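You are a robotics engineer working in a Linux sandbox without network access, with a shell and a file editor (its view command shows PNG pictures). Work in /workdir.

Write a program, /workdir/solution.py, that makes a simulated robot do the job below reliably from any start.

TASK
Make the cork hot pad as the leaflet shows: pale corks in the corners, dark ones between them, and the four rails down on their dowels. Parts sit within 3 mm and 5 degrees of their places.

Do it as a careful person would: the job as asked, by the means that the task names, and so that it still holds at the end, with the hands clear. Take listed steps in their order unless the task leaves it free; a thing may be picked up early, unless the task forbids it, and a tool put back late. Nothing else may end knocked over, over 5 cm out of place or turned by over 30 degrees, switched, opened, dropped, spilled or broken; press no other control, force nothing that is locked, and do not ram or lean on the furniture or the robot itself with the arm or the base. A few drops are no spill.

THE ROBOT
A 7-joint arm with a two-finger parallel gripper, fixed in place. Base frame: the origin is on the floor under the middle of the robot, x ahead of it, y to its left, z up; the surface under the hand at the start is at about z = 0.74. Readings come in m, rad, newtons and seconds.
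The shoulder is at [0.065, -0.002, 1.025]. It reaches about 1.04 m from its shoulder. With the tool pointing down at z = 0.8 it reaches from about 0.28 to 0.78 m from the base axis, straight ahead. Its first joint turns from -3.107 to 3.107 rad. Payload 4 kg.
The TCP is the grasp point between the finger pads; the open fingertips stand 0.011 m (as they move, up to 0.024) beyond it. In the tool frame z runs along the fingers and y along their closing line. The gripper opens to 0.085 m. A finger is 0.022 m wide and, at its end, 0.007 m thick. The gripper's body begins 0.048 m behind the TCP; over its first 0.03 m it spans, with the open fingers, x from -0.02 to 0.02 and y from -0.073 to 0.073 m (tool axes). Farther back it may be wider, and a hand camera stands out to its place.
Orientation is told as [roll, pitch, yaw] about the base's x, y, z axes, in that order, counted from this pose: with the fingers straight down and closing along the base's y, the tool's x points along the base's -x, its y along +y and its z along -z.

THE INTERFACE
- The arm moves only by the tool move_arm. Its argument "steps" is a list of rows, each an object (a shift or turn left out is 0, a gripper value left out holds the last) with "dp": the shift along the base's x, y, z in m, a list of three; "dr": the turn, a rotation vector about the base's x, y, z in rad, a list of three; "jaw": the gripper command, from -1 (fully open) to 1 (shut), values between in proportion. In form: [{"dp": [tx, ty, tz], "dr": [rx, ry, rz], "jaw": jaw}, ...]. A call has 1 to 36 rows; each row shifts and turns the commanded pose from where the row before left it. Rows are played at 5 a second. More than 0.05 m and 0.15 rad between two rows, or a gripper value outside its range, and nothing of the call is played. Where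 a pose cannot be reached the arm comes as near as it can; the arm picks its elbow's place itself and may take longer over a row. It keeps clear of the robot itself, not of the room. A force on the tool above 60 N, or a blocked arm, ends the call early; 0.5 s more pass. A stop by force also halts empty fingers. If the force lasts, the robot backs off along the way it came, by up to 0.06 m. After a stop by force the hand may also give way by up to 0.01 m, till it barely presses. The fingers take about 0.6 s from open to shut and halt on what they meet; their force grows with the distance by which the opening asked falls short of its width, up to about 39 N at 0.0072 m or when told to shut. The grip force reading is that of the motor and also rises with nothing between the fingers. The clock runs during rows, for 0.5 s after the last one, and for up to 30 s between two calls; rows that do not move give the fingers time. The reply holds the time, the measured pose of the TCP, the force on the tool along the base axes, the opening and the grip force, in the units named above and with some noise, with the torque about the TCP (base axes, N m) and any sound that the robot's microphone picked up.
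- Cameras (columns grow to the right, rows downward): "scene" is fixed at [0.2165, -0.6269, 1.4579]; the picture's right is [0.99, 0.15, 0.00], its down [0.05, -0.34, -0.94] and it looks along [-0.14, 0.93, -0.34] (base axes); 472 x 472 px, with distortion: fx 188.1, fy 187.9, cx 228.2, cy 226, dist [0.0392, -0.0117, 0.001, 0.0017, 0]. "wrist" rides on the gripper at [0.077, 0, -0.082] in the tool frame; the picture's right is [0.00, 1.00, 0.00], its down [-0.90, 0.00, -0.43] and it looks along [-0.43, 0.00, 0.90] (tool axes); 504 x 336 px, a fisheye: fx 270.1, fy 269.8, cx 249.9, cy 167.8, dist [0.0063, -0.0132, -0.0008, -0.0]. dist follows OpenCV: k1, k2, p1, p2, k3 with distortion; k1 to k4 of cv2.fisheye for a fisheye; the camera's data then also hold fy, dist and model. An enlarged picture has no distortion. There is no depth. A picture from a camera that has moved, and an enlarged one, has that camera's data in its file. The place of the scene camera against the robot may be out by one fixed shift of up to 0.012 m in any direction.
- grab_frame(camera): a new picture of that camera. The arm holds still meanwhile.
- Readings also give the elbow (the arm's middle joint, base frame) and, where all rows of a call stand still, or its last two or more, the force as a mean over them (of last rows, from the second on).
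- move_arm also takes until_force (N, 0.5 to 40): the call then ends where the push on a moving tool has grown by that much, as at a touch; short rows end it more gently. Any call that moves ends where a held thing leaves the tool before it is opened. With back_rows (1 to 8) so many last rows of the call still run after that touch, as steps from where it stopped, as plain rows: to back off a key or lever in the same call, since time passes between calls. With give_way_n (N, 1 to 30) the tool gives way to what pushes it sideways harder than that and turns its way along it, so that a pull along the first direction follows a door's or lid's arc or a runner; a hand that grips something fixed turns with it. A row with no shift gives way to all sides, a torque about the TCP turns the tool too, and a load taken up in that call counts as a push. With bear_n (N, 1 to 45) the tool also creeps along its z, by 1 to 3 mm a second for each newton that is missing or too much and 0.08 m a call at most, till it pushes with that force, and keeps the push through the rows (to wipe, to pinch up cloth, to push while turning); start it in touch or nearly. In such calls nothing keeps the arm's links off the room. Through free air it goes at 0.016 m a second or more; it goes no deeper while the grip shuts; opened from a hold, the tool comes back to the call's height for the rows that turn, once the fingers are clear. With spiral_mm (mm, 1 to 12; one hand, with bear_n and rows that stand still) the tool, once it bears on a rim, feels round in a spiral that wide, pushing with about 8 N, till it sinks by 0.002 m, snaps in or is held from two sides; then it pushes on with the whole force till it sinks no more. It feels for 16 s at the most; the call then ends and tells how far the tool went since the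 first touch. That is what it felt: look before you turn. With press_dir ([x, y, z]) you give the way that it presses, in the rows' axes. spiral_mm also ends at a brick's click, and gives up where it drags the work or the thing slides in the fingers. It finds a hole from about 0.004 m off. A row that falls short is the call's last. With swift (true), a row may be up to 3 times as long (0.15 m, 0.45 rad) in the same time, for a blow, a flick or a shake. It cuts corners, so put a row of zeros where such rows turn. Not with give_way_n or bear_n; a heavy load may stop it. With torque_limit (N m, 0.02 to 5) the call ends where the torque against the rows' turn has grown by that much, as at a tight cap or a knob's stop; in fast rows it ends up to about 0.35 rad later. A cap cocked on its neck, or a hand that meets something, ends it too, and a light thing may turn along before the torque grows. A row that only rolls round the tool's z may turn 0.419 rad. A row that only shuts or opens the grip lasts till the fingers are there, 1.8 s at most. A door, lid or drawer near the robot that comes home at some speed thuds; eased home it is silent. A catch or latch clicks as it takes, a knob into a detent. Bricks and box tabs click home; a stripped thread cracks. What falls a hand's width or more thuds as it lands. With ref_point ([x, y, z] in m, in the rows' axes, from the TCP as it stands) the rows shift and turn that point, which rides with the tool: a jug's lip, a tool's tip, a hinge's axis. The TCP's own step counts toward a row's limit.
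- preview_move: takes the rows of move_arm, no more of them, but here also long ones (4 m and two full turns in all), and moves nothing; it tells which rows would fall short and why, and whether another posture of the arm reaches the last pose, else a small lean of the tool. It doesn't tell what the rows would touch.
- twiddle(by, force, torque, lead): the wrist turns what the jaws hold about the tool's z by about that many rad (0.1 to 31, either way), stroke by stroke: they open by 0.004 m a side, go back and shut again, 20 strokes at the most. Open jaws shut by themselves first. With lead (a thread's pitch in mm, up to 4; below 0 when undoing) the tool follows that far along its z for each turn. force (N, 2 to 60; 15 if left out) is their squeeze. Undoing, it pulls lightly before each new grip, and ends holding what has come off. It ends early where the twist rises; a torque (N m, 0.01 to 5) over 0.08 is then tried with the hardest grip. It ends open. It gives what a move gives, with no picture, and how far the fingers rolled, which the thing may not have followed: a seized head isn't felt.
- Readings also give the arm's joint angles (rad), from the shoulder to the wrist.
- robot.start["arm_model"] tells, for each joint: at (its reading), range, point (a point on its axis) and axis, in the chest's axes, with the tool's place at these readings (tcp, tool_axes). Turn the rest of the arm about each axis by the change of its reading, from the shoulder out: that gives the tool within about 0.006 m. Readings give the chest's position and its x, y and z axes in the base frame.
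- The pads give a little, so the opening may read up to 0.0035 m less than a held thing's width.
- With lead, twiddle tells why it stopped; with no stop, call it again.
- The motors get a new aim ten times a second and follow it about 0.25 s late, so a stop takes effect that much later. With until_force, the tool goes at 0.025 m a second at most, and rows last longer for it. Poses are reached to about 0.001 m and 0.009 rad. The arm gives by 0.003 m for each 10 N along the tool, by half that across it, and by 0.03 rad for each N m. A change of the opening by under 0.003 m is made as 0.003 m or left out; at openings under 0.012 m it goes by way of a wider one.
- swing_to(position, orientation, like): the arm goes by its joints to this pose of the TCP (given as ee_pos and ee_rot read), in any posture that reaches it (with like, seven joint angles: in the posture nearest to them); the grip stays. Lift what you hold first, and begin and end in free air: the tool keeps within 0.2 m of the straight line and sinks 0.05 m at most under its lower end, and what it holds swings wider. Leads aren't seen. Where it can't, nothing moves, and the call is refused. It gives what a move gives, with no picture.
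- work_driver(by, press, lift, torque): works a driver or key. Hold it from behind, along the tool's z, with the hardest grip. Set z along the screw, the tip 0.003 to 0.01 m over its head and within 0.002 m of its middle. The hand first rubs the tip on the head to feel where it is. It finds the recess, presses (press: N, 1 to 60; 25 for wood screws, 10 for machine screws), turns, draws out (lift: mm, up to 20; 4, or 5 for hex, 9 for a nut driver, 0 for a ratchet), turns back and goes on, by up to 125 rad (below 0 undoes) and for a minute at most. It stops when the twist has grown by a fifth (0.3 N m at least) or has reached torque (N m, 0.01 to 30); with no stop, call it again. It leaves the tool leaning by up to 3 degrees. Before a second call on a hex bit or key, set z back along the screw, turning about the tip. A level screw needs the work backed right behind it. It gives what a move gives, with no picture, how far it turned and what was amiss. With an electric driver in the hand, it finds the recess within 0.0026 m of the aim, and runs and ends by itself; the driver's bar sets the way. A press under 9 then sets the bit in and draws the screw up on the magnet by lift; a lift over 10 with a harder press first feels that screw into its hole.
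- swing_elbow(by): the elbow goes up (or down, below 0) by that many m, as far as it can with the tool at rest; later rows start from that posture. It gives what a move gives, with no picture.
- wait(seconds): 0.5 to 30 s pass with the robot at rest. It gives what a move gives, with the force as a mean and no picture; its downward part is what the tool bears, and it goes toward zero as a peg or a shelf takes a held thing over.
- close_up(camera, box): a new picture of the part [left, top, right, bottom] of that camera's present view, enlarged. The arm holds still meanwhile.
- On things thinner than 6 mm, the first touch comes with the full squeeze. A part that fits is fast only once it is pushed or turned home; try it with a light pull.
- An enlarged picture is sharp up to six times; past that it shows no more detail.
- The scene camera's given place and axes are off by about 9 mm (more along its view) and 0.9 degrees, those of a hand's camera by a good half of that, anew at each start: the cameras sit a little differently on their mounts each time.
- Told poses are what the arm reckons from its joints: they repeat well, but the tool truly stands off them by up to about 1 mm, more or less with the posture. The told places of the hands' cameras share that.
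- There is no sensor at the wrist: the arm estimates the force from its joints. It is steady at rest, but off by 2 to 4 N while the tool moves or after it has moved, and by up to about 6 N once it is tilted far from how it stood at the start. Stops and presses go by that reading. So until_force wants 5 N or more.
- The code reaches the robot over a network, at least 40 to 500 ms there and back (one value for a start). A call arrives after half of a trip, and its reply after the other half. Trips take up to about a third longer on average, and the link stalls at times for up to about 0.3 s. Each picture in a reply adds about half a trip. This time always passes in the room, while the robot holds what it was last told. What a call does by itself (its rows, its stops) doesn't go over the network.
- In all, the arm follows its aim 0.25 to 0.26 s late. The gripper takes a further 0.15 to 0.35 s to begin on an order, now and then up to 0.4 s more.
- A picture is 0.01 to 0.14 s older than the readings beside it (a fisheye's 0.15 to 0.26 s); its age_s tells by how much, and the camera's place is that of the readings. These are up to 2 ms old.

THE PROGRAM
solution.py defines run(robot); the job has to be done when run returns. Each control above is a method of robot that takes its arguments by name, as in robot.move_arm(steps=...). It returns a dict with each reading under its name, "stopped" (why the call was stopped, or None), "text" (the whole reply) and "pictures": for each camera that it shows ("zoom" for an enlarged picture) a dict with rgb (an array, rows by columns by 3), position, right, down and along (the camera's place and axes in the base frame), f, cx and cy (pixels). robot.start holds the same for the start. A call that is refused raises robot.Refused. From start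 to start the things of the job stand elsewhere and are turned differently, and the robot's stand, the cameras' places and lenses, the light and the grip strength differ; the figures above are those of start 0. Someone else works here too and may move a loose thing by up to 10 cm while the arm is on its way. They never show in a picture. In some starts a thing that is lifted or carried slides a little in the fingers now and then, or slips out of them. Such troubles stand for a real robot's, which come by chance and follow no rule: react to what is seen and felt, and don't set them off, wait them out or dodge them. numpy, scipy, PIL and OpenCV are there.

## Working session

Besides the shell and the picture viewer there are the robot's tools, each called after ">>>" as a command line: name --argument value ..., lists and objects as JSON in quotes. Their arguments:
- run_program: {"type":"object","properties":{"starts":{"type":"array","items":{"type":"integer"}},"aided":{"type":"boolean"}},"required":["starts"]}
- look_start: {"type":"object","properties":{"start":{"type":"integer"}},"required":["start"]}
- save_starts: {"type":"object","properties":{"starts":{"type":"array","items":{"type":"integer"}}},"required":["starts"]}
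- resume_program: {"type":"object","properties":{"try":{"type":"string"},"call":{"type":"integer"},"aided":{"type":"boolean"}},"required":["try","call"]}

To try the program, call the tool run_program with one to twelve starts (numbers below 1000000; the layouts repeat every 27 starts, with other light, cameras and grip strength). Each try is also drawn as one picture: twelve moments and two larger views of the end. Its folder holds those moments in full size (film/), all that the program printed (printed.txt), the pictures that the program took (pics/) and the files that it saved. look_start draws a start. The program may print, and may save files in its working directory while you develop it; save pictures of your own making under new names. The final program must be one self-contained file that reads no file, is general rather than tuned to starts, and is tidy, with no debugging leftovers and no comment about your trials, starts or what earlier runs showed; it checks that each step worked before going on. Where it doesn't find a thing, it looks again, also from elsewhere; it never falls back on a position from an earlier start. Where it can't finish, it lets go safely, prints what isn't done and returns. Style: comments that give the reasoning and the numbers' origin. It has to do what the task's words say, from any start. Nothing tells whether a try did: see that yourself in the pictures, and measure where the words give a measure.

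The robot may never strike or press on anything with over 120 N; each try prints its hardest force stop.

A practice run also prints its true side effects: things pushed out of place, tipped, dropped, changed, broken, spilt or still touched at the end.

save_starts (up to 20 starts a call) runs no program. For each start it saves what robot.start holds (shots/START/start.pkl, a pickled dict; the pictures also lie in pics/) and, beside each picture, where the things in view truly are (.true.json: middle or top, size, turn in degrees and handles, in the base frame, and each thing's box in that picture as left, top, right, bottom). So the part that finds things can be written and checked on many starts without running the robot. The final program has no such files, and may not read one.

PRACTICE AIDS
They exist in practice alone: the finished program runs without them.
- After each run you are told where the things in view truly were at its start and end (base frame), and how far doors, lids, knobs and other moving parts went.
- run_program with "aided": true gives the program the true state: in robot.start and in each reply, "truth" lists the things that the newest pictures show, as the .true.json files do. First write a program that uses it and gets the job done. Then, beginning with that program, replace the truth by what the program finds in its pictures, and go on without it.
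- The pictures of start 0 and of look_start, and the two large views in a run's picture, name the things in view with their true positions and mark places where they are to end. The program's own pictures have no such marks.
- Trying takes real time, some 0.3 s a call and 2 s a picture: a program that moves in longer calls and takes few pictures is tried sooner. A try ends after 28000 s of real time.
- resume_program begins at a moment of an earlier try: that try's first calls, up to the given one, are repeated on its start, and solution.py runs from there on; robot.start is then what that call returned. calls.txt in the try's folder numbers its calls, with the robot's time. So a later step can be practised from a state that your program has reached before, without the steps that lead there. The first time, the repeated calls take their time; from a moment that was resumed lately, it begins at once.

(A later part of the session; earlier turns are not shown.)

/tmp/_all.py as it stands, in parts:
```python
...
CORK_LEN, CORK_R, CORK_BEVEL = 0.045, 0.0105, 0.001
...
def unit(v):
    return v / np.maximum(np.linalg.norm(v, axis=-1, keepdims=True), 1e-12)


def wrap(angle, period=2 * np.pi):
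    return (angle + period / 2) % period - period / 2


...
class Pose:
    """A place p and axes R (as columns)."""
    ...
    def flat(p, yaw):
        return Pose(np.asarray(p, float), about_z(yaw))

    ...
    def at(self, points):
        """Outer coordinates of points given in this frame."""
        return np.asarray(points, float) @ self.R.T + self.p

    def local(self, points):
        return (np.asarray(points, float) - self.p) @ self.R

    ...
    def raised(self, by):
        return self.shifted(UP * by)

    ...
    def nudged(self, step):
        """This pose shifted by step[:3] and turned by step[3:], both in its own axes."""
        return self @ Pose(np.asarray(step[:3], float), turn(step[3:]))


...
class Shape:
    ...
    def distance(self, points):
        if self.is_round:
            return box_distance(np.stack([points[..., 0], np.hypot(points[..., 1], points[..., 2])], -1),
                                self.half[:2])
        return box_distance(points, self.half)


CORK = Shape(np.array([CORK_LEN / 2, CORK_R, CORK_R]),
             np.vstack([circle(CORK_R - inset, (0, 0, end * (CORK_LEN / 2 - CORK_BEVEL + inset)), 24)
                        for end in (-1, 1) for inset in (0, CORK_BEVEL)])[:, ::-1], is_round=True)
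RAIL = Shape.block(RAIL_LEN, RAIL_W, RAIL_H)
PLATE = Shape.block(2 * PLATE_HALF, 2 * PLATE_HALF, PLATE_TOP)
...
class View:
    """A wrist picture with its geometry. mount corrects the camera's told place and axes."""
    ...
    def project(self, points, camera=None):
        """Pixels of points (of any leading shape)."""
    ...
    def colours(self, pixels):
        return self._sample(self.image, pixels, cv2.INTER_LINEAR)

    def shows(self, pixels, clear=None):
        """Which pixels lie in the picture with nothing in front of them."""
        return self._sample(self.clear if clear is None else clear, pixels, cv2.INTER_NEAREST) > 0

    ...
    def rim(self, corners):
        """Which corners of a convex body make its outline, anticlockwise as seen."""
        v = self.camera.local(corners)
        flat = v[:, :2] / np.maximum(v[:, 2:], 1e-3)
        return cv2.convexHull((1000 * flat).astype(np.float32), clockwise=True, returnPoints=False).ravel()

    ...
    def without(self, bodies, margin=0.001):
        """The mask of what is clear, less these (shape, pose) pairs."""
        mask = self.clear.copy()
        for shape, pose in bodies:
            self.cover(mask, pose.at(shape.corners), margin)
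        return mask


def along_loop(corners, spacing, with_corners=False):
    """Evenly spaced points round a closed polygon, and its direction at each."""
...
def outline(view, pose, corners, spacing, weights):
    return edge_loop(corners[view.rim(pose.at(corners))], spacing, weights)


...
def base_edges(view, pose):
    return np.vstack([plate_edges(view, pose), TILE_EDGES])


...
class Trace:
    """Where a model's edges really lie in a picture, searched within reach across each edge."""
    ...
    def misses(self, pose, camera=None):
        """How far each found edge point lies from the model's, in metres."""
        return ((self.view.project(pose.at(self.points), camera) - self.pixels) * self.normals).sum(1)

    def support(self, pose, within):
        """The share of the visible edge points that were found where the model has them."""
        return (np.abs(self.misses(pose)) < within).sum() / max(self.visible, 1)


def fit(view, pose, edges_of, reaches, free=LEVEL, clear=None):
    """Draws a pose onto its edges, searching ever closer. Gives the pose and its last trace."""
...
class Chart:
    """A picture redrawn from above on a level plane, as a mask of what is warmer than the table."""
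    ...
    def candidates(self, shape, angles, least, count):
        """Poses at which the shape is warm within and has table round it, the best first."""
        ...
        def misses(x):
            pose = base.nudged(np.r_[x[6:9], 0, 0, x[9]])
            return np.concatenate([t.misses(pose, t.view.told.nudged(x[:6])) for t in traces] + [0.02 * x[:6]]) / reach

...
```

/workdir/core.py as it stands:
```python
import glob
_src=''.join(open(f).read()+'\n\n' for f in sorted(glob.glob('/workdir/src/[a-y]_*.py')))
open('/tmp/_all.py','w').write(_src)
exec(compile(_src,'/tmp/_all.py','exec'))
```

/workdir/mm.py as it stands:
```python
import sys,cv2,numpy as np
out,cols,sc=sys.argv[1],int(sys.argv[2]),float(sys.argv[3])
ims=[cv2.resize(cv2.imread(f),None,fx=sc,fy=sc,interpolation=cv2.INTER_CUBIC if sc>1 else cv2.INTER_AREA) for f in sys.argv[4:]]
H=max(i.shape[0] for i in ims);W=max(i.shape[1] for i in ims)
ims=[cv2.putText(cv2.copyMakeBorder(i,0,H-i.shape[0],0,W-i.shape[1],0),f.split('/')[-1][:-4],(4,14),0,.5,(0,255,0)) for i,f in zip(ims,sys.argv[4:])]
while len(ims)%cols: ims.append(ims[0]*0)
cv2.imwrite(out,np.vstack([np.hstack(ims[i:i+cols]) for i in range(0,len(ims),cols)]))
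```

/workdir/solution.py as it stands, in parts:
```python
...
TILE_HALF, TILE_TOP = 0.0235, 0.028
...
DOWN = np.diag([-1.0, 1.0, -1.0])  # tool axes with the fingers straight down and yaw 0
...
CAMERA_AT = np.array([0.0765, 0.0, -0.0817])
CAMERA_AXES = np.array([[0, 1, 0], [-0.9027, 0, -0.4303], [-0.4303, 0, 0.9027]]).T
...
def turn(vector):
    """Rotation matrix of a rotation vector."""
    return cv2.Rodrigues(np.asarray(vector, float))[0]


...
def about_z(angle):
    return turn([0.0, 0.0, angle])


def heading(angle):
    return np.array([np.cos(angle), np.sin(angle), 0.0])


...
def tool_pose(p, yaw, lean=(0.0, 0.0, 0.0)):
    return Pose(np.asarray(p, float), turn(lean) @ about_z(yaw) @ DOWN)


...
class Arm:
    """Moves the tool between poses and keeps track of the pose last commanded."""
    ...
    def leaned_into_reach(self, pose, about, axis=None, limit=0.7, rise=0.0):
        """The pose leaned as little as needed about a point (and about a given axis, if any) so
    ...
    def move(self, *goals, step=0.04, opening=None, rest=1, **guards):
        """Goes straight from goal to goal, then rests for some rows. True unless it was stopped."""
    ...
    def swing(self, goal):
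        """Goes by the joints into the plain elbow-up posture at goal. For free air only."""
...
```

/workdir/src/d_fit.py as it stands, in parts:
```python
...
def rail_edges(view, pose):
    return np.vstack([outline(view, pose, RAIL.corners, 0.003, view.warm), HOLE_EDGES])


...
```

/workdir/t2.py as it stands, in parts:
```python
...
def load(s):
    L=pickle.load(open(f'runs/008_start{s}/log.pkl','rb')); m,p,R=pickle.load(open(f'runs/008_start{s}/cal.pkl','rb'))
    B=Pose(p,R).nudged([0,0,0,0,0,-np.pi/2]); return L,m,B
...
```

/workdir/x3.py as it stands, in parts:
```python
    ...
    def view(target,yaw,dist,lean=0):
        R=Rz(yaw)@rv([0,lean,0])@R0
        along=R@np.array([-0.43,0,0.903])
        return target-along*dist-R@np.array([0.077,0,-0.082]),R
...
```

View /workdir/v/m.png

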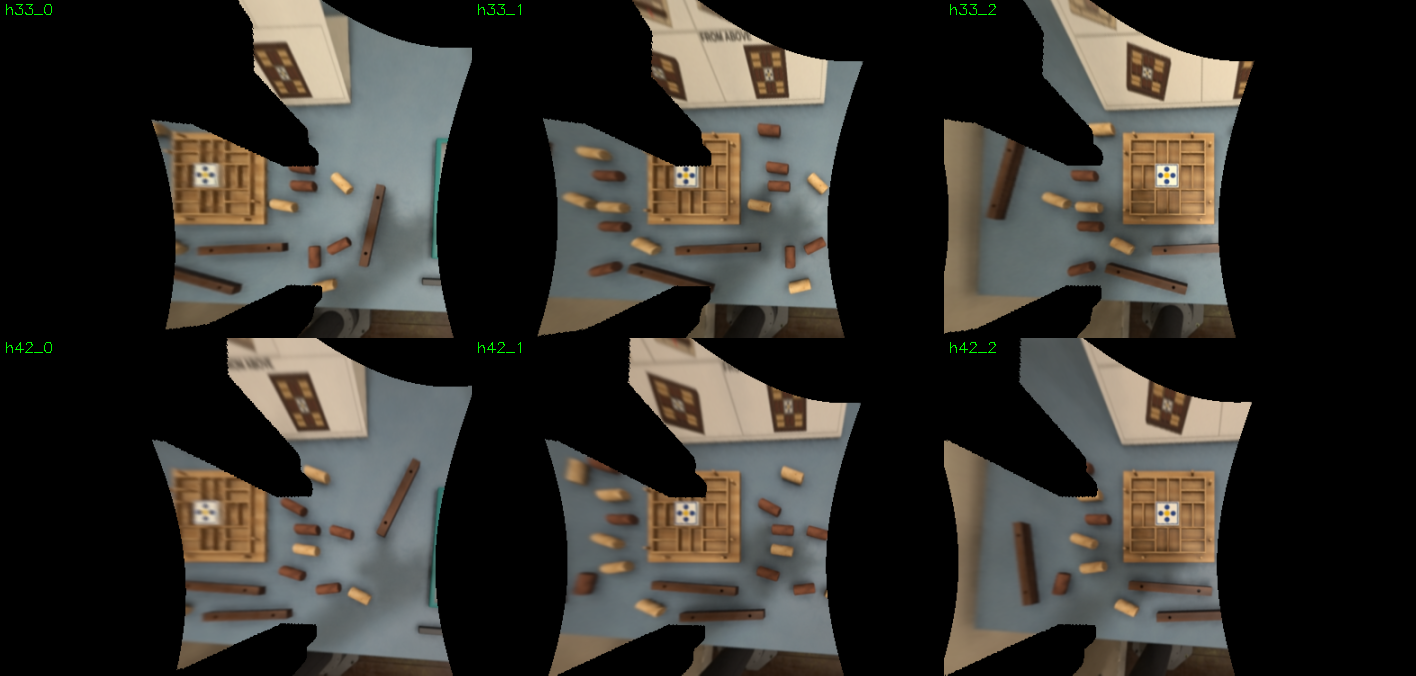

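View /workdir/start0/pics/000_scene.png

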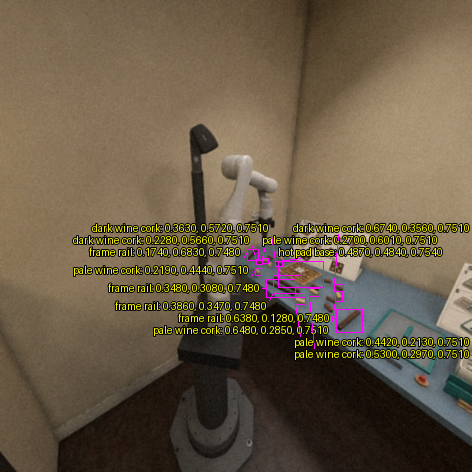

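```bash
cd /workdir; cat > src/e_parts.py <<'E'
# ------------------------------------------------------------------------------ finding the parts

@dataclass(eq=False)
class Part:
    kind: str                # "pale", "dark" or "rail"
    pose: Pose
    slant: float = 0.0       # how obliquely it was seen: the tangent of the angle from plumb
    failures: int = 0

    @property
    def shape(self):
        return RAIL if self.kind == "rail" else CORK

    @property
    def body(self):
        return self.shape, self.pose


def slant_of(view, point):
    offset = view.camera.p - point
    return np.hypot(offset[0], offset[1]) / offset[2]


def top_colour(view, pose):
    """Median colour along the side of a cork that faces the camera."""
    sight = pose.local(view.camera.p)
    middle = unit(sight * [0, 1, 1]) * CORK_R
    points = np.linspace(-0.012, 0.012, 9)[:, None] * [1, 0, 0] + middle
    return np.median(view.colours(view.project(pose.at(points))), 0)


def shade_of(view, pose):
    """A pale cork has over three quarters as much green as red, a dark one under two thirds,
    both reckoned against the picture's colour cast as the table shows it."""
    red, green, _ = top_colour(view, pose)
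    return "pale" if green / red * np.sqrt(-view.warm[2] / 0.9) > 0.68 else "dark"


def spot_parts(view, table, hidden):
    """The corks and rails that lie on the table in this picture, outside the hidden bodies."""
    parts = []
    for shape, edges_of, step, least in ((RAIL, rail_edges, 3, 0.5), (CORK, cork_edges, 10, 0.4)):
        clear = view.without(hidden + [part.body for part in parts], 0.002)
        chart = Chart(view, table + shape.half[2], 0.002, clear, slant=1.1)
        for guess in chart.candidates(shape, np.radians(np.arange(0, 180, step)), least, 24):
            if any(part.shape.distance(part.pose.local(guess.p)) < 0.004 for part in parts):
                continue
            pose, trace = fit(view, guess, edges_of, (0.006, 0.004, 0.0025), clear=clear)
            if trace.support(pose, 0.0013) > 0.6 and trace.visible > 0.7 * trace.total:
                kind = "rail" if shape is RAIL else shade_of(view, pose)
                parts.append(Part(kind, pose, slant_of(view, pose.p)))
                DEBUG(kind, pose, trace, view)
    return parts
E
cat > t3.py <<'E'
import builtins
rec=[]
builtins.DEBUG=lambda *a: rec.append(a)
from t2 import *
for s in (33,43,52,42):
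    L,m,B=load(s); 
    for k,p in enumerate(L['survey']):
        V=View(p,m,.085); t=time.time(); rec.clear()
        P=spot_parts(V,B.p[2],[(PLATE,B.raised(.005))]); t=time.time()-t
        im=p['rgb'][...,::-1].copy(); out=[]
        for kind,pose,tr,_ in rec:
            sh=RAIL if kind=='rail' else CORK; c=pose.at(sh.corners)
            cv2.polylines(im,[np.round(V.project(along_loop(c[V.rim(c)],.005,True)[0])).astype(np.int32)],True,dict(rail=(255,0,0),pale=(0,255,255),dark=(0,0,255))[kind])
            d=[(np.linalg.norm(np.array(q['centre'][:2])-pose.p[:2]),q) for q in L['truth'] if kind in q['name']]; d,q=min(d,key=lambda a:a[0])
            c=top_colour(V,pose)
            out.append(f"{kind[0]}{d*1e3:.1f}/{np.degrees(wrap(pose.yaw-np.radians(q['yaw']),np.pi)):.0f}/s{tr.support(pose,.0013):.2f}/g{c[1]/c[0]*np.sqrt(-V.warm[2]/.9):.2f}" if d<.02 else f"{kind[0]}?/s{tr.support(pose,.0013):.2f}/g{c[1]/c[0]*np.sqrt(-V.warm[2]/.9):.2f}")
        print(s,k,round(t,1),' '.join(out)); cv2.imwrite(f'v/s{s}_{k}.png',im)
# leaflet slope
for s in (33,42):
    L,m,B=load(s); Vs=[View(p,m,.085) for p in L['survey'][:3]+L['cal']]; best=[]
    for y0 in np.arange(.14,.18,.002):
      for sl in np.arange(5,45,1):
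        g=np.stack(np.meshgrid(np.arange(-.12,.28,.003),np.arange(0.01,.15,.003)),-1); P=np.stack([g[...,0],y0+g[...,0]*(.02 if s==33 else .025)+g[...,1]*np.tan(np.radians(sl)),g[...,1]],-1)
        U=[V.project(B.at(P)) for V in Vs]; I=np.array([V.colours(u).mean(-1) for V,u in zip(Vs,U)]); M=np.array([V.shows(u) for V,u in zip(Vs,U)])
        n=M.sum(0); mu=(I*M).sum(0)/np.maximum(n,1); best.append((((I-mu)**2*M).sum()/(n-1).clip(0).sum(),y0,sl))
    print(sorted(best)[:3])
E
python3 t3.py;  python3 mm.py v/m.png 4 0.75 v/s33_[0-3].png v/s42_[0-3].png  v/s52_[0-3].png v/s43_[0-3].png
```

```text
33 0 1.6 r0.6/0/s0.63/g0.69 r?/s0.62/g0.65 d?/s0.86/g0.60 d?/s0.84/g0.60 p1.1/0/s0.98/g0.79 p1.6/-0/s1.00/g0.81 d?/s1.00/g0.60 p2.6/0/s1.00/g0.79
33 1 1.7 r0.5/0/s0.72/g0.67 d?/s0.79/g0.61 d?/s0.99/g0.61 d?/s0.78/g0.61 d?/s0.78/g0.60 p1.3/0/s1.00/g0.79 p1.6/0/s1.00/g0.77 p0.4/0/s1.00/g0.80 d2.5/-1/s0.79/g0.60
33 2 1.7 r0.8/-0/s0.70/g0.70 p2.2/-0/s1.00/g0.79 d1.3/0/s1.00/g0.58 p0.7/-0/s1.00/g0.74 d1.2/1/s1.00/g0.60 p1.9/-0/s1.00/g0.77 p2.6/0/s1.00/g0.77
33 3 1.7 r1.9/-0/s0.88/g0.66 d1.3/0/s0.99/g0.61 d1.0/0/s0.83/g0.61 p1.5/-0/s1.00/g0.78 d?/s0.84/g0.60 p1.2/-0/s0.99/g0.79 p1.4/-0/s1.00/g0.76 p1.7/-0/s1.00/g0.78 p1.8/0/s1.00/g0.77
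33 4 1.4 r0.6/-0/s0.72/g0.68
43 0 1.6 r2.3/-1/s0.61/g0.67 p2.0/-0/s1.00/g0.79 d?/s0.97/g0.60 d2.5/-1/s0.82/g0.59 p?/s0.61/g0.98 d?/s0.99/g0.60 p2.9/0/s1.00/g0.79 d?/s0.97/g0.60 p2.7/-0/s1.00/g0.79
43 1 1.5 r1.2/0/s0.97/g0.66 r1.3/-1/s0.66/g0.66 d?/s0.95/g0.60 d?/s0.76/g0.59 d?/s1.00/g0.58 p2.1/0/s1.00/g0.79 p1.6/-1/s1.00/g0.78 d2.2/-1/s0.92/g0.59 d?/s0.83/g0.59
43 2 1.5 r0.6/0/s0.87/g0.73 r0.8/-1/s0.63/g0.73 d?/s1.00/g0.60 p2.5/-1/s1.00/g0.78 d3.3/-1/s1.00/g0.61 d1.8/-1/s1.00/g0.60 p2.3/-0/s1.00/g0.78 p1.7/-0/s1.00/g0.77
43 3 1.5 r2.2/0/s0.93/g0.65 d2.4/-0/s0.97/g0.59 d0.7/-0/s0.97/g0.60 p1.0/-0/s1.00/g0.79 p1.2/-0/s1.00/g0.78 d?/s0.92/g0.60 p1.3/-1/s1.00/g0.76 p2.7/-1/s1.00/g0.77 p2.9/-1/s1.00/g0.77
43 4 1.4 r1.2/0/s0.99/g0.71 p2.6/-0/s0.88/g0.78
52 0 1.7 r2.8/0/s0.67/g0.71 d?/s0.83/g0.59 d?/s1.00/g0.59 d4.2/-0/s1.00/g0.59 p4.3/-0/s1.00/g0.84 d?/s1.00/g0.59 p4.7/-1/s1.00/g0.83 p5.0/-0/s1.00/g0.79 p?/s0.63/g0.94
52 1 1.6 r2.8/0/s0.72/g0.66 d?/s1.00/g0.60 d?/s1.00/g0.58 p2.1/0/s1.00/g0.82 d?/s0.97/g0.59 d2.5/-0/s0.84/g0.60 p2.5/-0/s1.00/g0.75 d?/s0.99/g0.60 p2.0/0/s1.00/g0.75
52 2 1.6 r1.9/-0/s0.67/g0.71 p5.0/-0/s1.00/g0.77 d4.0/-1/s1.00/g0.59 p5.2/-0/s1.00/g0.77 p4.4/-0/s1.00/g0.78 p4.4/0/s1.00/g0.76
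52 3 1.5 r1.7/0/s0.65/g0.72 d1.2/-0/s1.00/g0.59 p2.2/0/s0.96/g0.76 p2.3/-1/s1.00/g0.76 d?/s1.00/g0.58 d2.6/0/s0.99/g0.60 p2.2/-0/s1.00/g0.72 p2.3/-0/s1.00/g0.76 p3.1/-1/s1.00/g0.76
52 4 1.5 r0.8/-1/s0.69/g0.65 d?/s0.99/g0.59 p0.9/-0/s1.00/g0.77 d0.8/0/s0.82/g0.60 p0.8/-0/s1.00/g0.77
42 0 1.7 d1.4/1/s0.95/g0.59 d?/s0.83/g0.59 p1.8/0/s1.00/g0.78 d?/s0.81/g0.58 d?/s0.91/g0.58 d?/s0.94/g0.59 p0.9/-1/s1.00/g0.79 p0.8/-0/s1.00/g0.76
42 1 1.5 r1.2/0/s0.63/g0.63 d?/s0.78/g0.59 d?/s0.97/g0.59 d1.5/0/s0.97/g0.58 d?/s0.99/g0.57 d?/s0.86/g0.58 p1.1/-0/s1.00/g0.76 p0.4/-0/s1.00/g0.76
42 2 1.6 r2.1/0/s0.64/g0.72 d1.1/-0/s0.94/g0.59 p1.5/-0/s1.00/g0.77 p0.7/0/s1.00/g0.76 p1.6/-1/s1.00/g0.75 d4.3/1/s0.75/g0.58
42 3 1.6 r1.1/0/s0.93/g0.63 d1.7/-0/s0.99/g0.59 p2.0/-0/s1.00/g0.77 p0.9/1/s1.00/g0.78 d2.3/1/s0.80/g0.59 p3.8/0/s0.93/g0.77 p1.2/-0/s1.00/g0.76 d?/s0.79/g0.58 p0.7/-0/s0.97/g0.76
42 4 1.3 r1.5/0/s1.00/g0.73 p1.5/-1/s1.00/g0.77
[(np.float64(325.7904999392195), np.float64(0.15200000000000002), np.int64(32)), (np.float64(328.7520721819793), np.float64(0.15000000000000002), np.int64(34)), (np.float64(328.7554089860782), np.float64(0.15200000000000002), np.int64(33))]
[(np.float64(120.68085577985701), np.float64(0.16200000000000003), np.int64(30)), (np.float64(120.77501123372764), np.float64(0.16200000000000003), np.int64(29)), (np.float64(122.04488104149704), np.float64(0.16400000000000003), np.int64(27))]
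```

View /workdir/v/m.png

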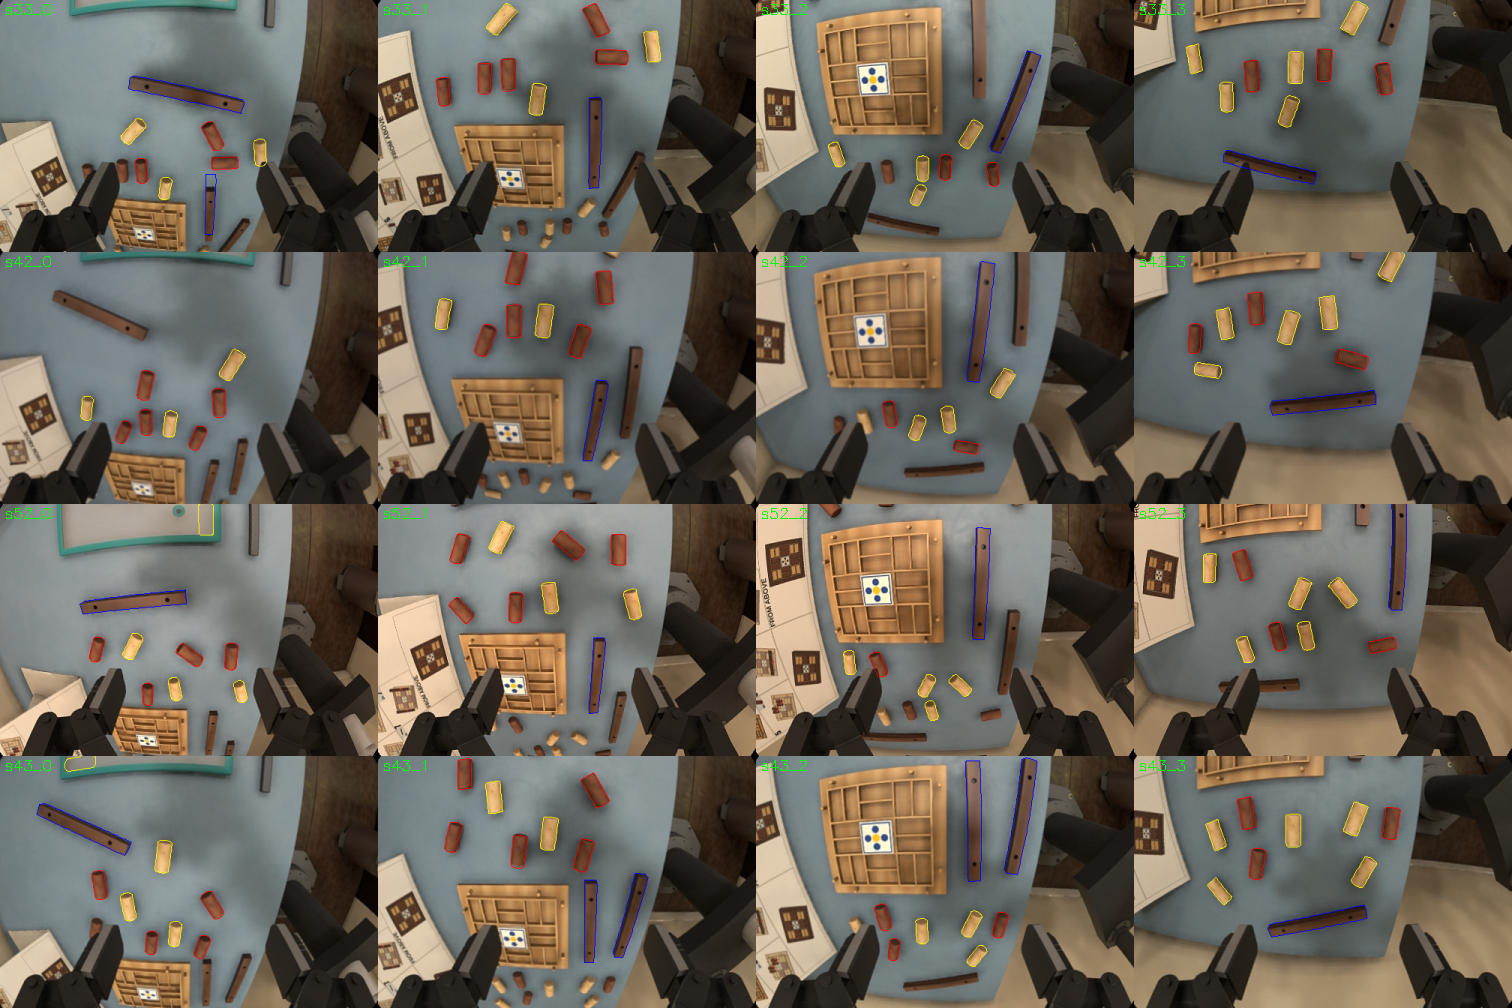

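```bash
cd /workdir; cat > t4.py <<'E'
import builtins
builtins.DEBUG=lambda *a: None
from t2 import *
for s in (33,43,52,42):
    L,m,B=load(s)
    Vs=[View(p,m,.085) for p in L['cal']+L['survey'][:3]]
    for freef,n in ((0,5),(1,5),(0,8),(1,8)):
        x=np.r_[m,np.zeros(5)]; W=Vs[:n]; f0=[V.focal.copy() for V in W]
        def setx(x):
            for V,f in zip(W,f0): V.camera=V.told.nudged(x[:6]); V.focal=f*(1+x[10]*freef)
            return B.nudged(np.r_[x[6:9],0,0,x[9]])
        for reach in (.004,.003,.002,.001):
            b=setx(x); T=[Trace(V,b,base_edges(V,b),reach) for V in W]
            def mis(x):
                b=setx(x); return np.concatenate([t.misses(b) for t in T]+[.02*x[:6],[.001*x[10]]])/reach
            r=least_squares(mis,x,loss='soft_l1',f_scale=.2,x_scale=.001); x=r.x
        b=setx(x); print(s,freef,n,(x*1e3).round(1),'base err',((b.p-[*L['truth'][0]['centre'][:2],.74])*1e3).round(1),'med',[round(float(np.median(abs(t.misses(b))))*1e3,2) for t in T])
        for V,f in zip(W,f0): V.focal=f
    # error pattern of pale corks in camera frame
    out=[]
    for k,p in enumerate(L['survey']):
        V=View(p,m,.085)
        for q in L['truth']:
            if 'pale' in q['name'] and V.shows(V.project(np.array([q['centre']])))[0] and slant_of(V,np.array(q['centre']))<1.1:
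                g=Pose.flat([*q['centre'][:2],B.p[2]+CORK_R],np.radians(q['yaw'])); pp,t=fit(V,g,cork_edges,(.005,.003,.002))
                if t.visible>.9*t.total: out.append(np.r_[(g.p-V.camera.p)[:2],(pp.p-g.p)[:2]*1e3])
    out=np.array(out); A=np.c_[np.ones(len(out)),out[:,:2]]; c=np.linalg.lstsq(A,out[:,2:],rcond=None)[0]; print('  affine',c.round(1).tolist(),(out[:,2:]-A@c).std(0).round(2))
E
python3 t4.py
```

```text
33 0 5 [-1.5 -0.4  0.5 -9.1  9.6 -0.2 -0.   0.  -0.   0.1  0. ] base err [-0.4  0.5 -0.6] med [0.16, 0.16, 0.12, 0.11, 0.12]
33 1 5 [ -1.5  -0.8  -1.7 -10.4   9.5  -0.4  -0.   -0.   -0.3   0.3  10.9] base err [-0.5  0.5 -0.9] med [0.11, 0.12, 0.1, 0.14, 0.1]
33 0 8 [-2.2  0.3  0.7 -6.5 12.1  0.5  0.1  0.   0.1  0.2  0. ] base err [-0.4  0.5 -0.5] med [0.19, 0.12, 0.14, 0.15, 0.22, 0.56, 0.34, 0.37]
33 1 8 [-1.6 -0.3 -0.9 -8.5 10.  -0.2  0.   0.  -0.1  0.2  6.9] base err [-0.4  0.6 -0.7] med [0.13, 0.13, 0.14, 0.09, 0.18, 0.46, 0.39, 0.36]
  affine [[0.8, 0.4], [5.0, 0.8], [-3.5, 8.0]] [0.24 0.3 ]
43 0 5 [ -2.9  -1.7   5.3   3.4 -13.1   4.    0.    0.    0.   -0.1   0. ] base err [-0.2  0.4  0.3] med [0.21, 0.1, 0.13, 0.12, 0.1]
43 1 5 [ -2.8  -1.9   3.9   2.6 -13.1   3.7  -0.   -0.   -0.2   0.4   7.2] base err [-0.2  0.4  0. ] med [0.16, 0.1, 0.11, 0.13, 0.11]
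43 0 8 [-3.8 -1.1  5.5  5.3 -8.  -1.5  0.1  0.1  0.1  6.6  0. ] base err [-0.1  0.3  0.3] med [0.27, 0.08, 0.14, 0.24, 0.12, 0.49, 0.31, 0.45]
43 1 8 [ -3.2  -1.9   3.8   2.6 -10.3  -2.2   0.    0.1  -0.2   6.8   7.9] base err [-0.1  0.4  0. ] med [0.19, 0.08, 0.13, 0.19, 0.11, 0.4, 0.36, 0.4]
  affine [[1.1, -0.1], [6.8, -6.3], [6.4, 6.3]] [0.33 0.35]
52 0 5 [  0.1  -1.5 -10.1   4.4  -8.8   8.9  -0.   -0.    0.    0.1   0. ] base err [-1.   1.6  0.4] med [0.31, 0.12, 0.11, 0.09, 0.16]
52 1 5 [  0.2  -1.8 -12.3   3.2  -9.    9.   -0.   -0.   -0.2  -0.1  10.2] base err [-1.1  1.6  0.1] med [0.24, 0.12, 0.13, 0.1, 0.17]
52 0 8 [-1.7 -0.5 -9.8  8.2 -0.5  2.5  0.1  0.1  0.1  8.6  0. ] base err [-0.9  1.6  0.5] med [0.4, 0.12, 0.17, 0.22, 0.2, 0.56, 0.41, 0.7]
52 1 8 [ -1.   -1.6 -12.5   4.1  -2.8   1.5   0.    0.1  -0.2   8.5  11.2] base err [-1.   1.7  0.2] med [0.37, 0.1, 0.16, 0.2, 0.13, 0.36, 0.41, 0.55]
  affine [[0.1, 1.0], [4.9, -8.1], [5.0, 10.4]] [0.37 0.5 ]
42 0 5 [ 1.5 -2.9  8.4 -5.5  2.8 -6.1  0.  -0.   0.   0.4  0. ] base err [-0.7 -1.6  0.4] med [0.15, 0.16, 0.17, 0.14, 0.22]
42 1 5 [ 1.5 -3.4  6.  -7.2  2.9 -6.6  0.  -0.  -0.3  1.  12.6] base err [-0.7 -1.7  0.1] med [0.13, 0.18, 0.14, 0.1, 0.17]
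42 0 8 [ 1.2 -2.5  8.6 -3.9  4.3 -8.2  0.1  0.   0.   2.6  0. ] base err [-0.7 -1.6  0.4] med [0.14, 0.13, 0.16, 0.19, 0.22, 0.47, 0.43, 0.34]
42 1 8 [ 1.6 -2.9  7.5 -5.4  2.8 -8.7  0.   0.  -0.1  2.7  4.9] base err [-0.7 -1.6  0.3] med [0.16, 0.14, 0.17, 0.16, 0.18, 0.57, 0.45, 0.36]
  affine [[-0.2, -1.5], [4.9, -0.7], [0.5, 5.6]] [0.42 0.41]
```

```bash
cd /workdir; python3 - <<'E'
import pickle,numpy as np
for s in range(0,27,3):
    p=pickle.load(open(f'shots/{s}/start.pkl','rb'))['pictures']['wrist']; print(s,p['f'],p['fy'],p['cx'],p['cy'],p['dist'])
for s in (33,43,52,42):
    L=pickle.load(open(f'runs/008_start{s}/log.pkl','rb')); p=L['survey'][0]; z=L['cal'][0]; print(s,p['f'],p['cx'],p['cy'],p['dist'],{k:v for k,v in z.items() if k!='rgb'},z['rgb'].shape)
E
```

```text
0 270.1 269.8 249.9 167.8 [ 0.0063 -0.0132 -0.0008 -0.    ]
3 270.1 269.8 249.9 167.8 [ 0.0063 -0.0132 -0.0008 -0.    ]
6 270.1 269.8 249.9 167.8 [ 0.0063 -0.0132 -0.0008 -0.    ]
9 270.1 269.8 249.9 167.8 [ 0.0063 -0.0132 -0.0008 -0.    ]
12 270.1 269.8 249.9 167.8 [ 0.0063 -0.0132 -0.0008 -0.    ]
15 270.1 269.8 249.9 167.8 [ 0.0063 -0.0132 -0.0008 -0.    ]
18 270.1 269.8 249.9 167.8 [ 0.0063 -0.0132 -0.0008 -0.    ]
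21 270.1 269.8 249.9 167.8 [ 0.0063 -0.0132 -0.0008 -0.    ]
24 270.1 269.8 249.9 167.8 [ 0.0063 -0.0132 -0.0008 -0.    ]
33 270.1 249.9 167.8 [ 0.0063 -0.0132 -0.0008 -0.    ] {'position': array([0.47  , 0.5438, 0.9428]), 'right': array([0.6806, 0.7327, 0.0035]), 'down': array([ 0.5116, -0.4786,  0.7135]), 'along': array([ 0.5245, -0.4838, -0.7006]), 'f': 313.8, 'cx': 251.6, 'cy': 295.9, 'age_s': 0.2} (504, 504, 3)
43 270.1 249.9 167.8 [ 0.0063 -0.0132 -0.0008 -0.    ] {'position': array([0.3897, 0.5194, 0.9436]), 'right': array([ 0.6671,  0.7449, -0.0019]), 'down': array([ 0.525 , -0.4684,  0.7105]), 'along': array([ 0.5285, -0.475 , -0.7037]), 'f': 313.8, 'cx': 251.6, 'cy': 295.9, 'age_s': 0.184} (504, 504, 3)
52 270.1 249.9 167.8 [ 0.0063 -0.0132 -0.0008 -0.    ] {'position': array([0.4694, 0.4885, 0.9432]), 'right': array([ 0.7198,  0.6942, -0.0016]), 'down': array([ 0.4881, -0.5045,  0.7121]), 'along': array([ 0.4936, -0.5134, -0.702 ]), 'f': 313.8, 'cx': 251.6, 'cy': 295.9, 'age_s': 0.186} (504, 504, 3)
42 270.1 249.9 167.8 [ 0.0063 -0.0132 -0.0008 -0.    ] {'position': array([0.4706, 0.4746, 0.943 ]), 'right': array([0.6574, 0.7536, 0.0013]), 'down': array([ 0.5264, -0.4603,  0.7148]), 'along': array([ 0.5393, -0.4692, -0.6993]), 'f': 313.8, 'cx': 251.6, 'cy': 295.9, 'age_s': 0.255} (504, 504, 3)
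```

```bash
cd /workdir; cat > t5.py <<'E'
import builtins
builtins.DEBUG=lambda *a: None
from t2 import *
for red in (1,.8,.65,.5,.35):
  res={'r':[],'p':[],'d':[],'b':[]}
  for s in (33,43,52,42):
    L,m,B=load(s)
    for k,p in enumerate(L['survey']+L['cal']):
        V=View(p,m,.085); V.warm[0]=red
        for q in L['truth']:
            kind='b' if 'base' in q['name'] else 'r' if 'rail' in q['name'] else q['name'][0]
            if slant_of(V,np.array(q['centre']))<1.1:
                g=Pose.flat([*q['centre'][:2],B.p[2]+dict(b=0,r=.008).get(kind,CORK_R)],np.radians(q['yaw'])); 
                f=dict(b=plate_edges,r=lambda v,p:outline(v,p,RAIL.corners,.003,v.warm)).get(kind,cork_edges)
                pp,t=fit(V,g,f,(.006,.004,.0025))
                if t.visible>.9*t.total: e=t.misses(pp)*1e3; res[kind].append((t.support(pp,.0013),np.median(e),np.median(abs(e-np.median(e)))))
  print(red,{k:(len(v),np.min(v,0)[0].round(2),np.mean(v,0).round(2)) for k,v in res.items()})
# lateral colour
L,m,B=load(33); im=L['survey'][1]['rgb'].astype(np.float32)
for box in ((0,100,60,200),(400,200,490,330),(20,230,110,330)):
    c=im[box[1]:box[3],box[0]:box[2]]; w=cv2.createHanningWindow(c.shape[1::-1],cv2.CV_32F); print(cv2.phaseCorrelate(c[...,0].copy(),c[...,2].copy(),w))
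E
python3 t5.py
```

```text
1 {'r': (31, np.float64(0.47), array([0.71, 0.33, 0.33])), 'p': (69, np.float64(0.74), array([ 0.99, -0.2 ,  0.23])), 'd': (28, np.float64(0.76), array([0.94, 0.09, 0.23])), 'b': (22, np.float64(0.81), array([0.97, 0.  , 0.1 ]))}
0.8 {'r': (31, np.float64(0.56), array([0.95, 0.32, 0.18])), 'p': (69, np.float64(0.83), array([ 0.99, -0.3 ,  0.26])), 'd': (28, np.float64(0.79), array([ 0.99, -0.11,  0.25])), 'b': (22, np.float64(0.95), array([ 0.99, -0.05,  0.1 ]))}
0.65 {'r': (31, np.float64(0.81), array([0.99, 0.24, 0.14])), 'p': (70, np.float64(0.69), array([ 0.93, -0.39,  0.32])), 'd': (28, np.float64(0.78), array([ 0.98, -0.22,  0.25])), 'b': (22, np.float64(0.92), array([ 0.99, -0.14,  0.12]))}
0.5 {'r': (31, np.float64(0.6), array([0.98, 0.18, 0.12])), 'p': (70, np.float64(0.53), array([ 0.78, -0.51,  0.44])), 'd': (29, np.float64(0.52), array([ 0.95, -0.27,  0.28])), 'b': (22, np.float64(0.85), array([ 0.94, -0.28,  0.22]))}
0.35 {'r': (31, np.float64(0.57), array([0.98, 0.15, 0.11])), 'p': (70, np.float64(0.46), array([ 0.61, -0.41,  0.55])), 'd': (29, np.float64(0.51), array([ 0.92, -0.31,  0.28])), 'b': (22, np.float64(0.52), array([ 0.78, -0.43,  0.44]))}
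((-0.028107313730025396, -0.11754365478291362), 0.8504412481784821)
((0.013798038578926253, 0.4932664707798722), 0.9947379808465149)
((0.02711513210365979, 0.007169061605722504), 0.9544581011666192)
```

```bash
cd /workdir; sed -i 's/outline(view, pose, RAIL.corners, 0.003, view.warm)/outline(view, pose, RAIL.corners, 0.003, view.warm * [0.7, 1, 1])/' src/d_fit.py
cat > x5.py <<'E'
import pickle
def DEBUG(*a): pass
def run(robot):
    A=Arm(robot)
    T=robot.start['truth']; T=T['things'] if isinstance(T,dict) else T
    b=[t for t in T if t['name']=='hot pad base'][0]
    base=Pose.flat([*b['centre'][:2],0.74],np.radians(b['yaw']))
    log=dict(truth=T,zoom=[],fish=[])
    A.swing(tool_pose(A.shoulder+heading(0.7)*0.45-[0,0,0.02],0.7-np.pi/2))
    tile=base.at([0,0,TILE_TOP])
    for dy,dist,pitch,u,v in ((0,0.28,0.3,0,-0.15),(0,0.16,0,0.35,-0.1),(0,0.16,0,-0.35,-0.1),(0,0.2,-0.35,0,-0.15),(-90,0.16,0,0.4,-0.15),(-90,0.16,0,-0.4,-0.15),(-90,0.28,0,0,0),(-180,0.16,0,0.35,-0.1),(-180,0.16,0,-0.35,-0.1),(-180,0.15,0.35,0,-0.15),(-180,0.28,-0.3,0,-0.15)):
        R=about_z(base.yaw+np.radians(dy))@turn([0,pitch,0])@DOWN
        sight=R@CAMERA_AXES@unit(np.array([u,v,1]))
        pose=A.leaned_into_reach(Pose(tile-sight*dist-R@CAMERA_AT,R),tile)
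        ok=A.move(pose,rest=2)
        if not ok: print(ok,A.stopped,A.joints,np.round(A.pose.p-pose.p,4))
        log['zoom'].append(robot.close_up(camera='wrist',box=[60,0,440,290])['pictures']['zoom'])
        log['fish'].append(robot.grab_frame(camera='wrist')['pictures']['wrist'])
    pickle.dump(log,open('log.pkl','wb'))
E
cat src/[a-e]_*.py x5.py > solution.py; python3 -c "import solution"
```

```text
(no output)
```

>>> run_program --starts '[52,43,30]' --aided true

```text
start 52: the program ran to its end; ended at 27 s after 34 calls; force stops 0; side effects: none; picture: runs/009_start52/film.png
truly, at the start (base frame, m): hot pad base middle [0.561, 0.392, 0.754], turned -46.0 degrees; frame rail middle [0.448, 0.285, 0.748], turned -46.0 degrees; frame rail middle [0.317, 0.335, 0.748], turned -45.0 degrees; frame rail middle [0.322, 0.69, 0.748], turned 51.0 degrees; frame rail middle [0.788, 0.144, 0.748], turned 48.0 degrees; pale wine cork middle [0.736, 0.204, 0.751], turned -77.0 degrees; pale wine cork middle [0.381, 0.485, 0.751], turned -70.0 degrees; pale wine cork middle [0.387, 0.629, 0.751], turned -37.0 degrees; pale wine cork middle [0.518, 0.141, 0.751], turned -27.0 degrees; pale wine cork middle [0.326, 0.532, 0.751], turned -37.0 degrees; pale wine cork middle [0.335, 0.439, 0.751], turned -7.0 degrees; pale wine cork middle [0.522, 0.551, 0.751], turned -55.0 degrees; pale wine cork middle [0.619, 0.224, 0.751], turned -40.0 degrees; dark wine cork middle [0.782, 0.26, 0.751], turned -71.0 degrees; dark wine cork middle [0.478, 0.511, 0.751], turned -33.0 degrees; dark wine cork middle [0.219, 0.455, 0.751], turned 56.0 degrees
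truly, at the end (base frame, m): hot pad base middle [0.561, 0.392, 0.754], turned -46.0 degrees; frame rail middle [0.448, 0.285, 0.748], turned -46.0 degrees; frame rail middle [0.317, 0.335, 0.748], turned -45.0 degrees; frame rail middle [0.322, 0.69, 0.748], turned 51.0 degrees; frame rail middle [0.788, 0.144, 0.748], turned 48.0 degrees; pale wine cork middle [0.736, 0.204, 0.751], turned -77.0 degrees; pale wine cork middle [0.381, 0.485, 0.751], turned -70.0 degrees; pale wine cork middle [0.387, 0.629, 0.751], turned -37.0 degrees; pale wine cork middle [0.518, 0.141, 0.751], turned -27.0 degrees; pale wine cork middle [0.326, 0.532, 0.751], turned -37.0 degrees; pale wine cork middle [0.335, 0.439, 0.751], turned -7.0 degrees; pale wine cork middle [0.522, 0.551, 0.751], turned -55.0 degrees; pale wine cork middle [0.619, 0.224, 0.751], turned -40.0 degrees; dark wine cork middle [0.782, 0.26, 0.751], turned -71.0 degrees; dark wine cork middle [0.478, 0.511, 0.751], turned -33.0 degrees; dark wine cork middle [0.219, 0.455, 0.751], turned 56.0 degrees

start 43: the program ran to its end; ended at 29 s after 34 calls; force stops 0; side effects: none; picture: runs/009_start43/film.png
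truly, at the start (base frame, m): hot pad base middle [0.488, 0.431, 0.754], turned -42.0 degrees; frame rail middle [0.408, 0.319, 0.748], turned -40.0 degrees; frame rail middle [0.369, 0.258, 0.748], turned -47.0 degrees; frame rail middle [0.183, 0.591, 0.748], turned 62.0 degrees; frame rail middle [0.819, 0.233, 0.748], turned 21.0 degrees; pale wine cork middle [0.669, 0.278, 0.751], turned -40.0 degrees; pale wine cork middle [0.322, 0.507, 0.751], turned -44.0 degrees; pale wine cork middle [0.34, 0.676, 0.751], turned -10.0 degrees; pale wine cork middle [0.691, 0.17, 0.751], turned -51.0 degrees; pale wine cork middle [0.204, 0.472, 0.751], turned -67.0 degrees; pale wine cork middle [0.275, 0.431, 0.751], turned -61.0 degrees; pale wine cork middle [0.404, 0.599, 0.751], turned -29.0 degrees; pale wine cork middle [0.575, 0.257, 0.751], turned -50.0 degrees; dark wine cork middle [0.731, 0.285, 0.751], turned -44.0 degrees; dark wine cork middle [0.388, 0.538, 0.751], turned -36.0 degrees; dark wine cork middle [0.237, 0.394, 0.751], turned -46.0 degrees
truly, at the end (base frame, m): hot pad base middle [0.488, 0.431, 0.754], turned -42.0 degrees; frame rail middle [0.408, 0.319, 0.748], turned -40.0 degrees; frame rail middle [0.369, 0.258, 0.748], turned -47.0 degrees; frame rail middle [0.183, 0.591, 0.748], turned 62.0 degrees; frame rail middle [0.819, 0.233, 0.748], turned 21.0 degrees; pale wine cork middle [0.669, 0.278, 0.751], turned -40.0 degrees; pale wine cork middle [0.322, 0.507, 0.751], turned -44.0 degrees; pale wine cork middle [0.34, 0.676, 0.751], turned -10.0 degrees; pale wine cork middle [0.691, 0.17, 0.751], turned -51.0 degrees; pale wine cork middle [0.204, 0.472, 0.751], turned -67.0 degrees; pale wine cork middle [0.275, 0.431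, 0.751], turned -61.0 degrees; pale wine cork middle [0.404, 0.599, 0.751], turned -29.0 degrees; pale wine cork middle [0.575, 0.257, 0.751], turned -50.0 degrees; dark wine cork middle [0.731, 0.285, 0.751], turned -44.0 degrees; dark wine cork middle [0.388, 0.538, 0.751], turned -36.0 degrees; dark wine cork middle [0.237, 0.394, 0.751], turned -46.0 degrees

start 30: the program ran to its end; ended at 57 s after 34 calls; force stops 0; side effects: none; picture: runs/009_start30/film.png
truly, at the start (base frame, m): hot pad base middle [0.431, 0.426, 0.754], turned -43.0 degrees; frame rail middle [0.302, 0.344, 0.748], turned -46.0 degrees; frame rail middle [0.333, 0.23, 0.748], turned -50.0 degrees; frame rail middle [0.217, 0.679, 0.748], turned -122.0 degrees; frame rail middle [0.712, 0.201, 0.748], turned 51.0 degrees; pale wine cork middle [0.58, 0.289, 0.751], turned -136.0 degrees; pale wine cork middle [0.272, 0.494, 0.751], turned -42.0 degrees; pale wine cork middle [0.318, 0.668, 0.751], turned -36.0 degrees; pale wine cork middle [0.51, 0.174, 0.751], turned 112.0 degrees; pale wine cork middle [0.221, 0.546, 0.751], turned -43.0 degrees; pale wine cork middle [0.205, 0.38, 0.751], turned -46.0 degrees; pale wine cork middle [0.491, 0.275, 0.751], turned -43.0 degrees; dark wine cork middle [0.631, 0.221, 0.751], turned -61.0 degrees; dark wine cork middle [0.299, 0.536, 0.751], turned -29.0 degrees; dark wine cork middle [0.198, 0.509, 0.751], turned -38.0 degrees; dark wine cork middle [0.58, 0.197, 0.751], turned -10.0 degrees
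truly, at the end (base frame, m): hot pad base middle [0.431, 0.426, 0.754], turned -43.0 degrees; frame rail middle [0.302, 0.344, 0.748], turned -46.0 degrees; frame rail middle [0.333, 0.23, 0.748], turned -50.0 degrees; frame rail middle [0.217, 0.679, 0.748], turned -122.0 degrees; frame rail middle [0.712, 0.201, 0.748], turned 51.0 degrees; pale wine cork middle [0.58, 0.289, 0.751], turned -136.0 degrees; pale wine cork middle [0.272, 0.494, 0.751], turned -42.0 degrees; pale wine cork middle [0.318, 0.668, 0.751], turned -36.0 degrees; pale wine cork middle [0.51, 0.174, 0.751], turned 112.0 degrees; pale wine cork middle [0.221, 0.546, 0.751], turned -43.0 degrees; pale wine cork middle [0.205, 0.38, 0.751], turned -46.0 degrees; pale wine cork middle [0.391, 0.613, 0.751], turned -75.0 degrees; pale wine cork middle [0.491, 0.275, 0.751], turned -43.0 degrees; dark wine cork middle [0.631, 0.221, 0.751], turned -61.0 degrees; dark wine cork middle [0.299, 0.536, 0.751], turned -29.0 degrees; dark wine cork middle [0.198, 0.509, 0.751], turned -38.0 degrees
```

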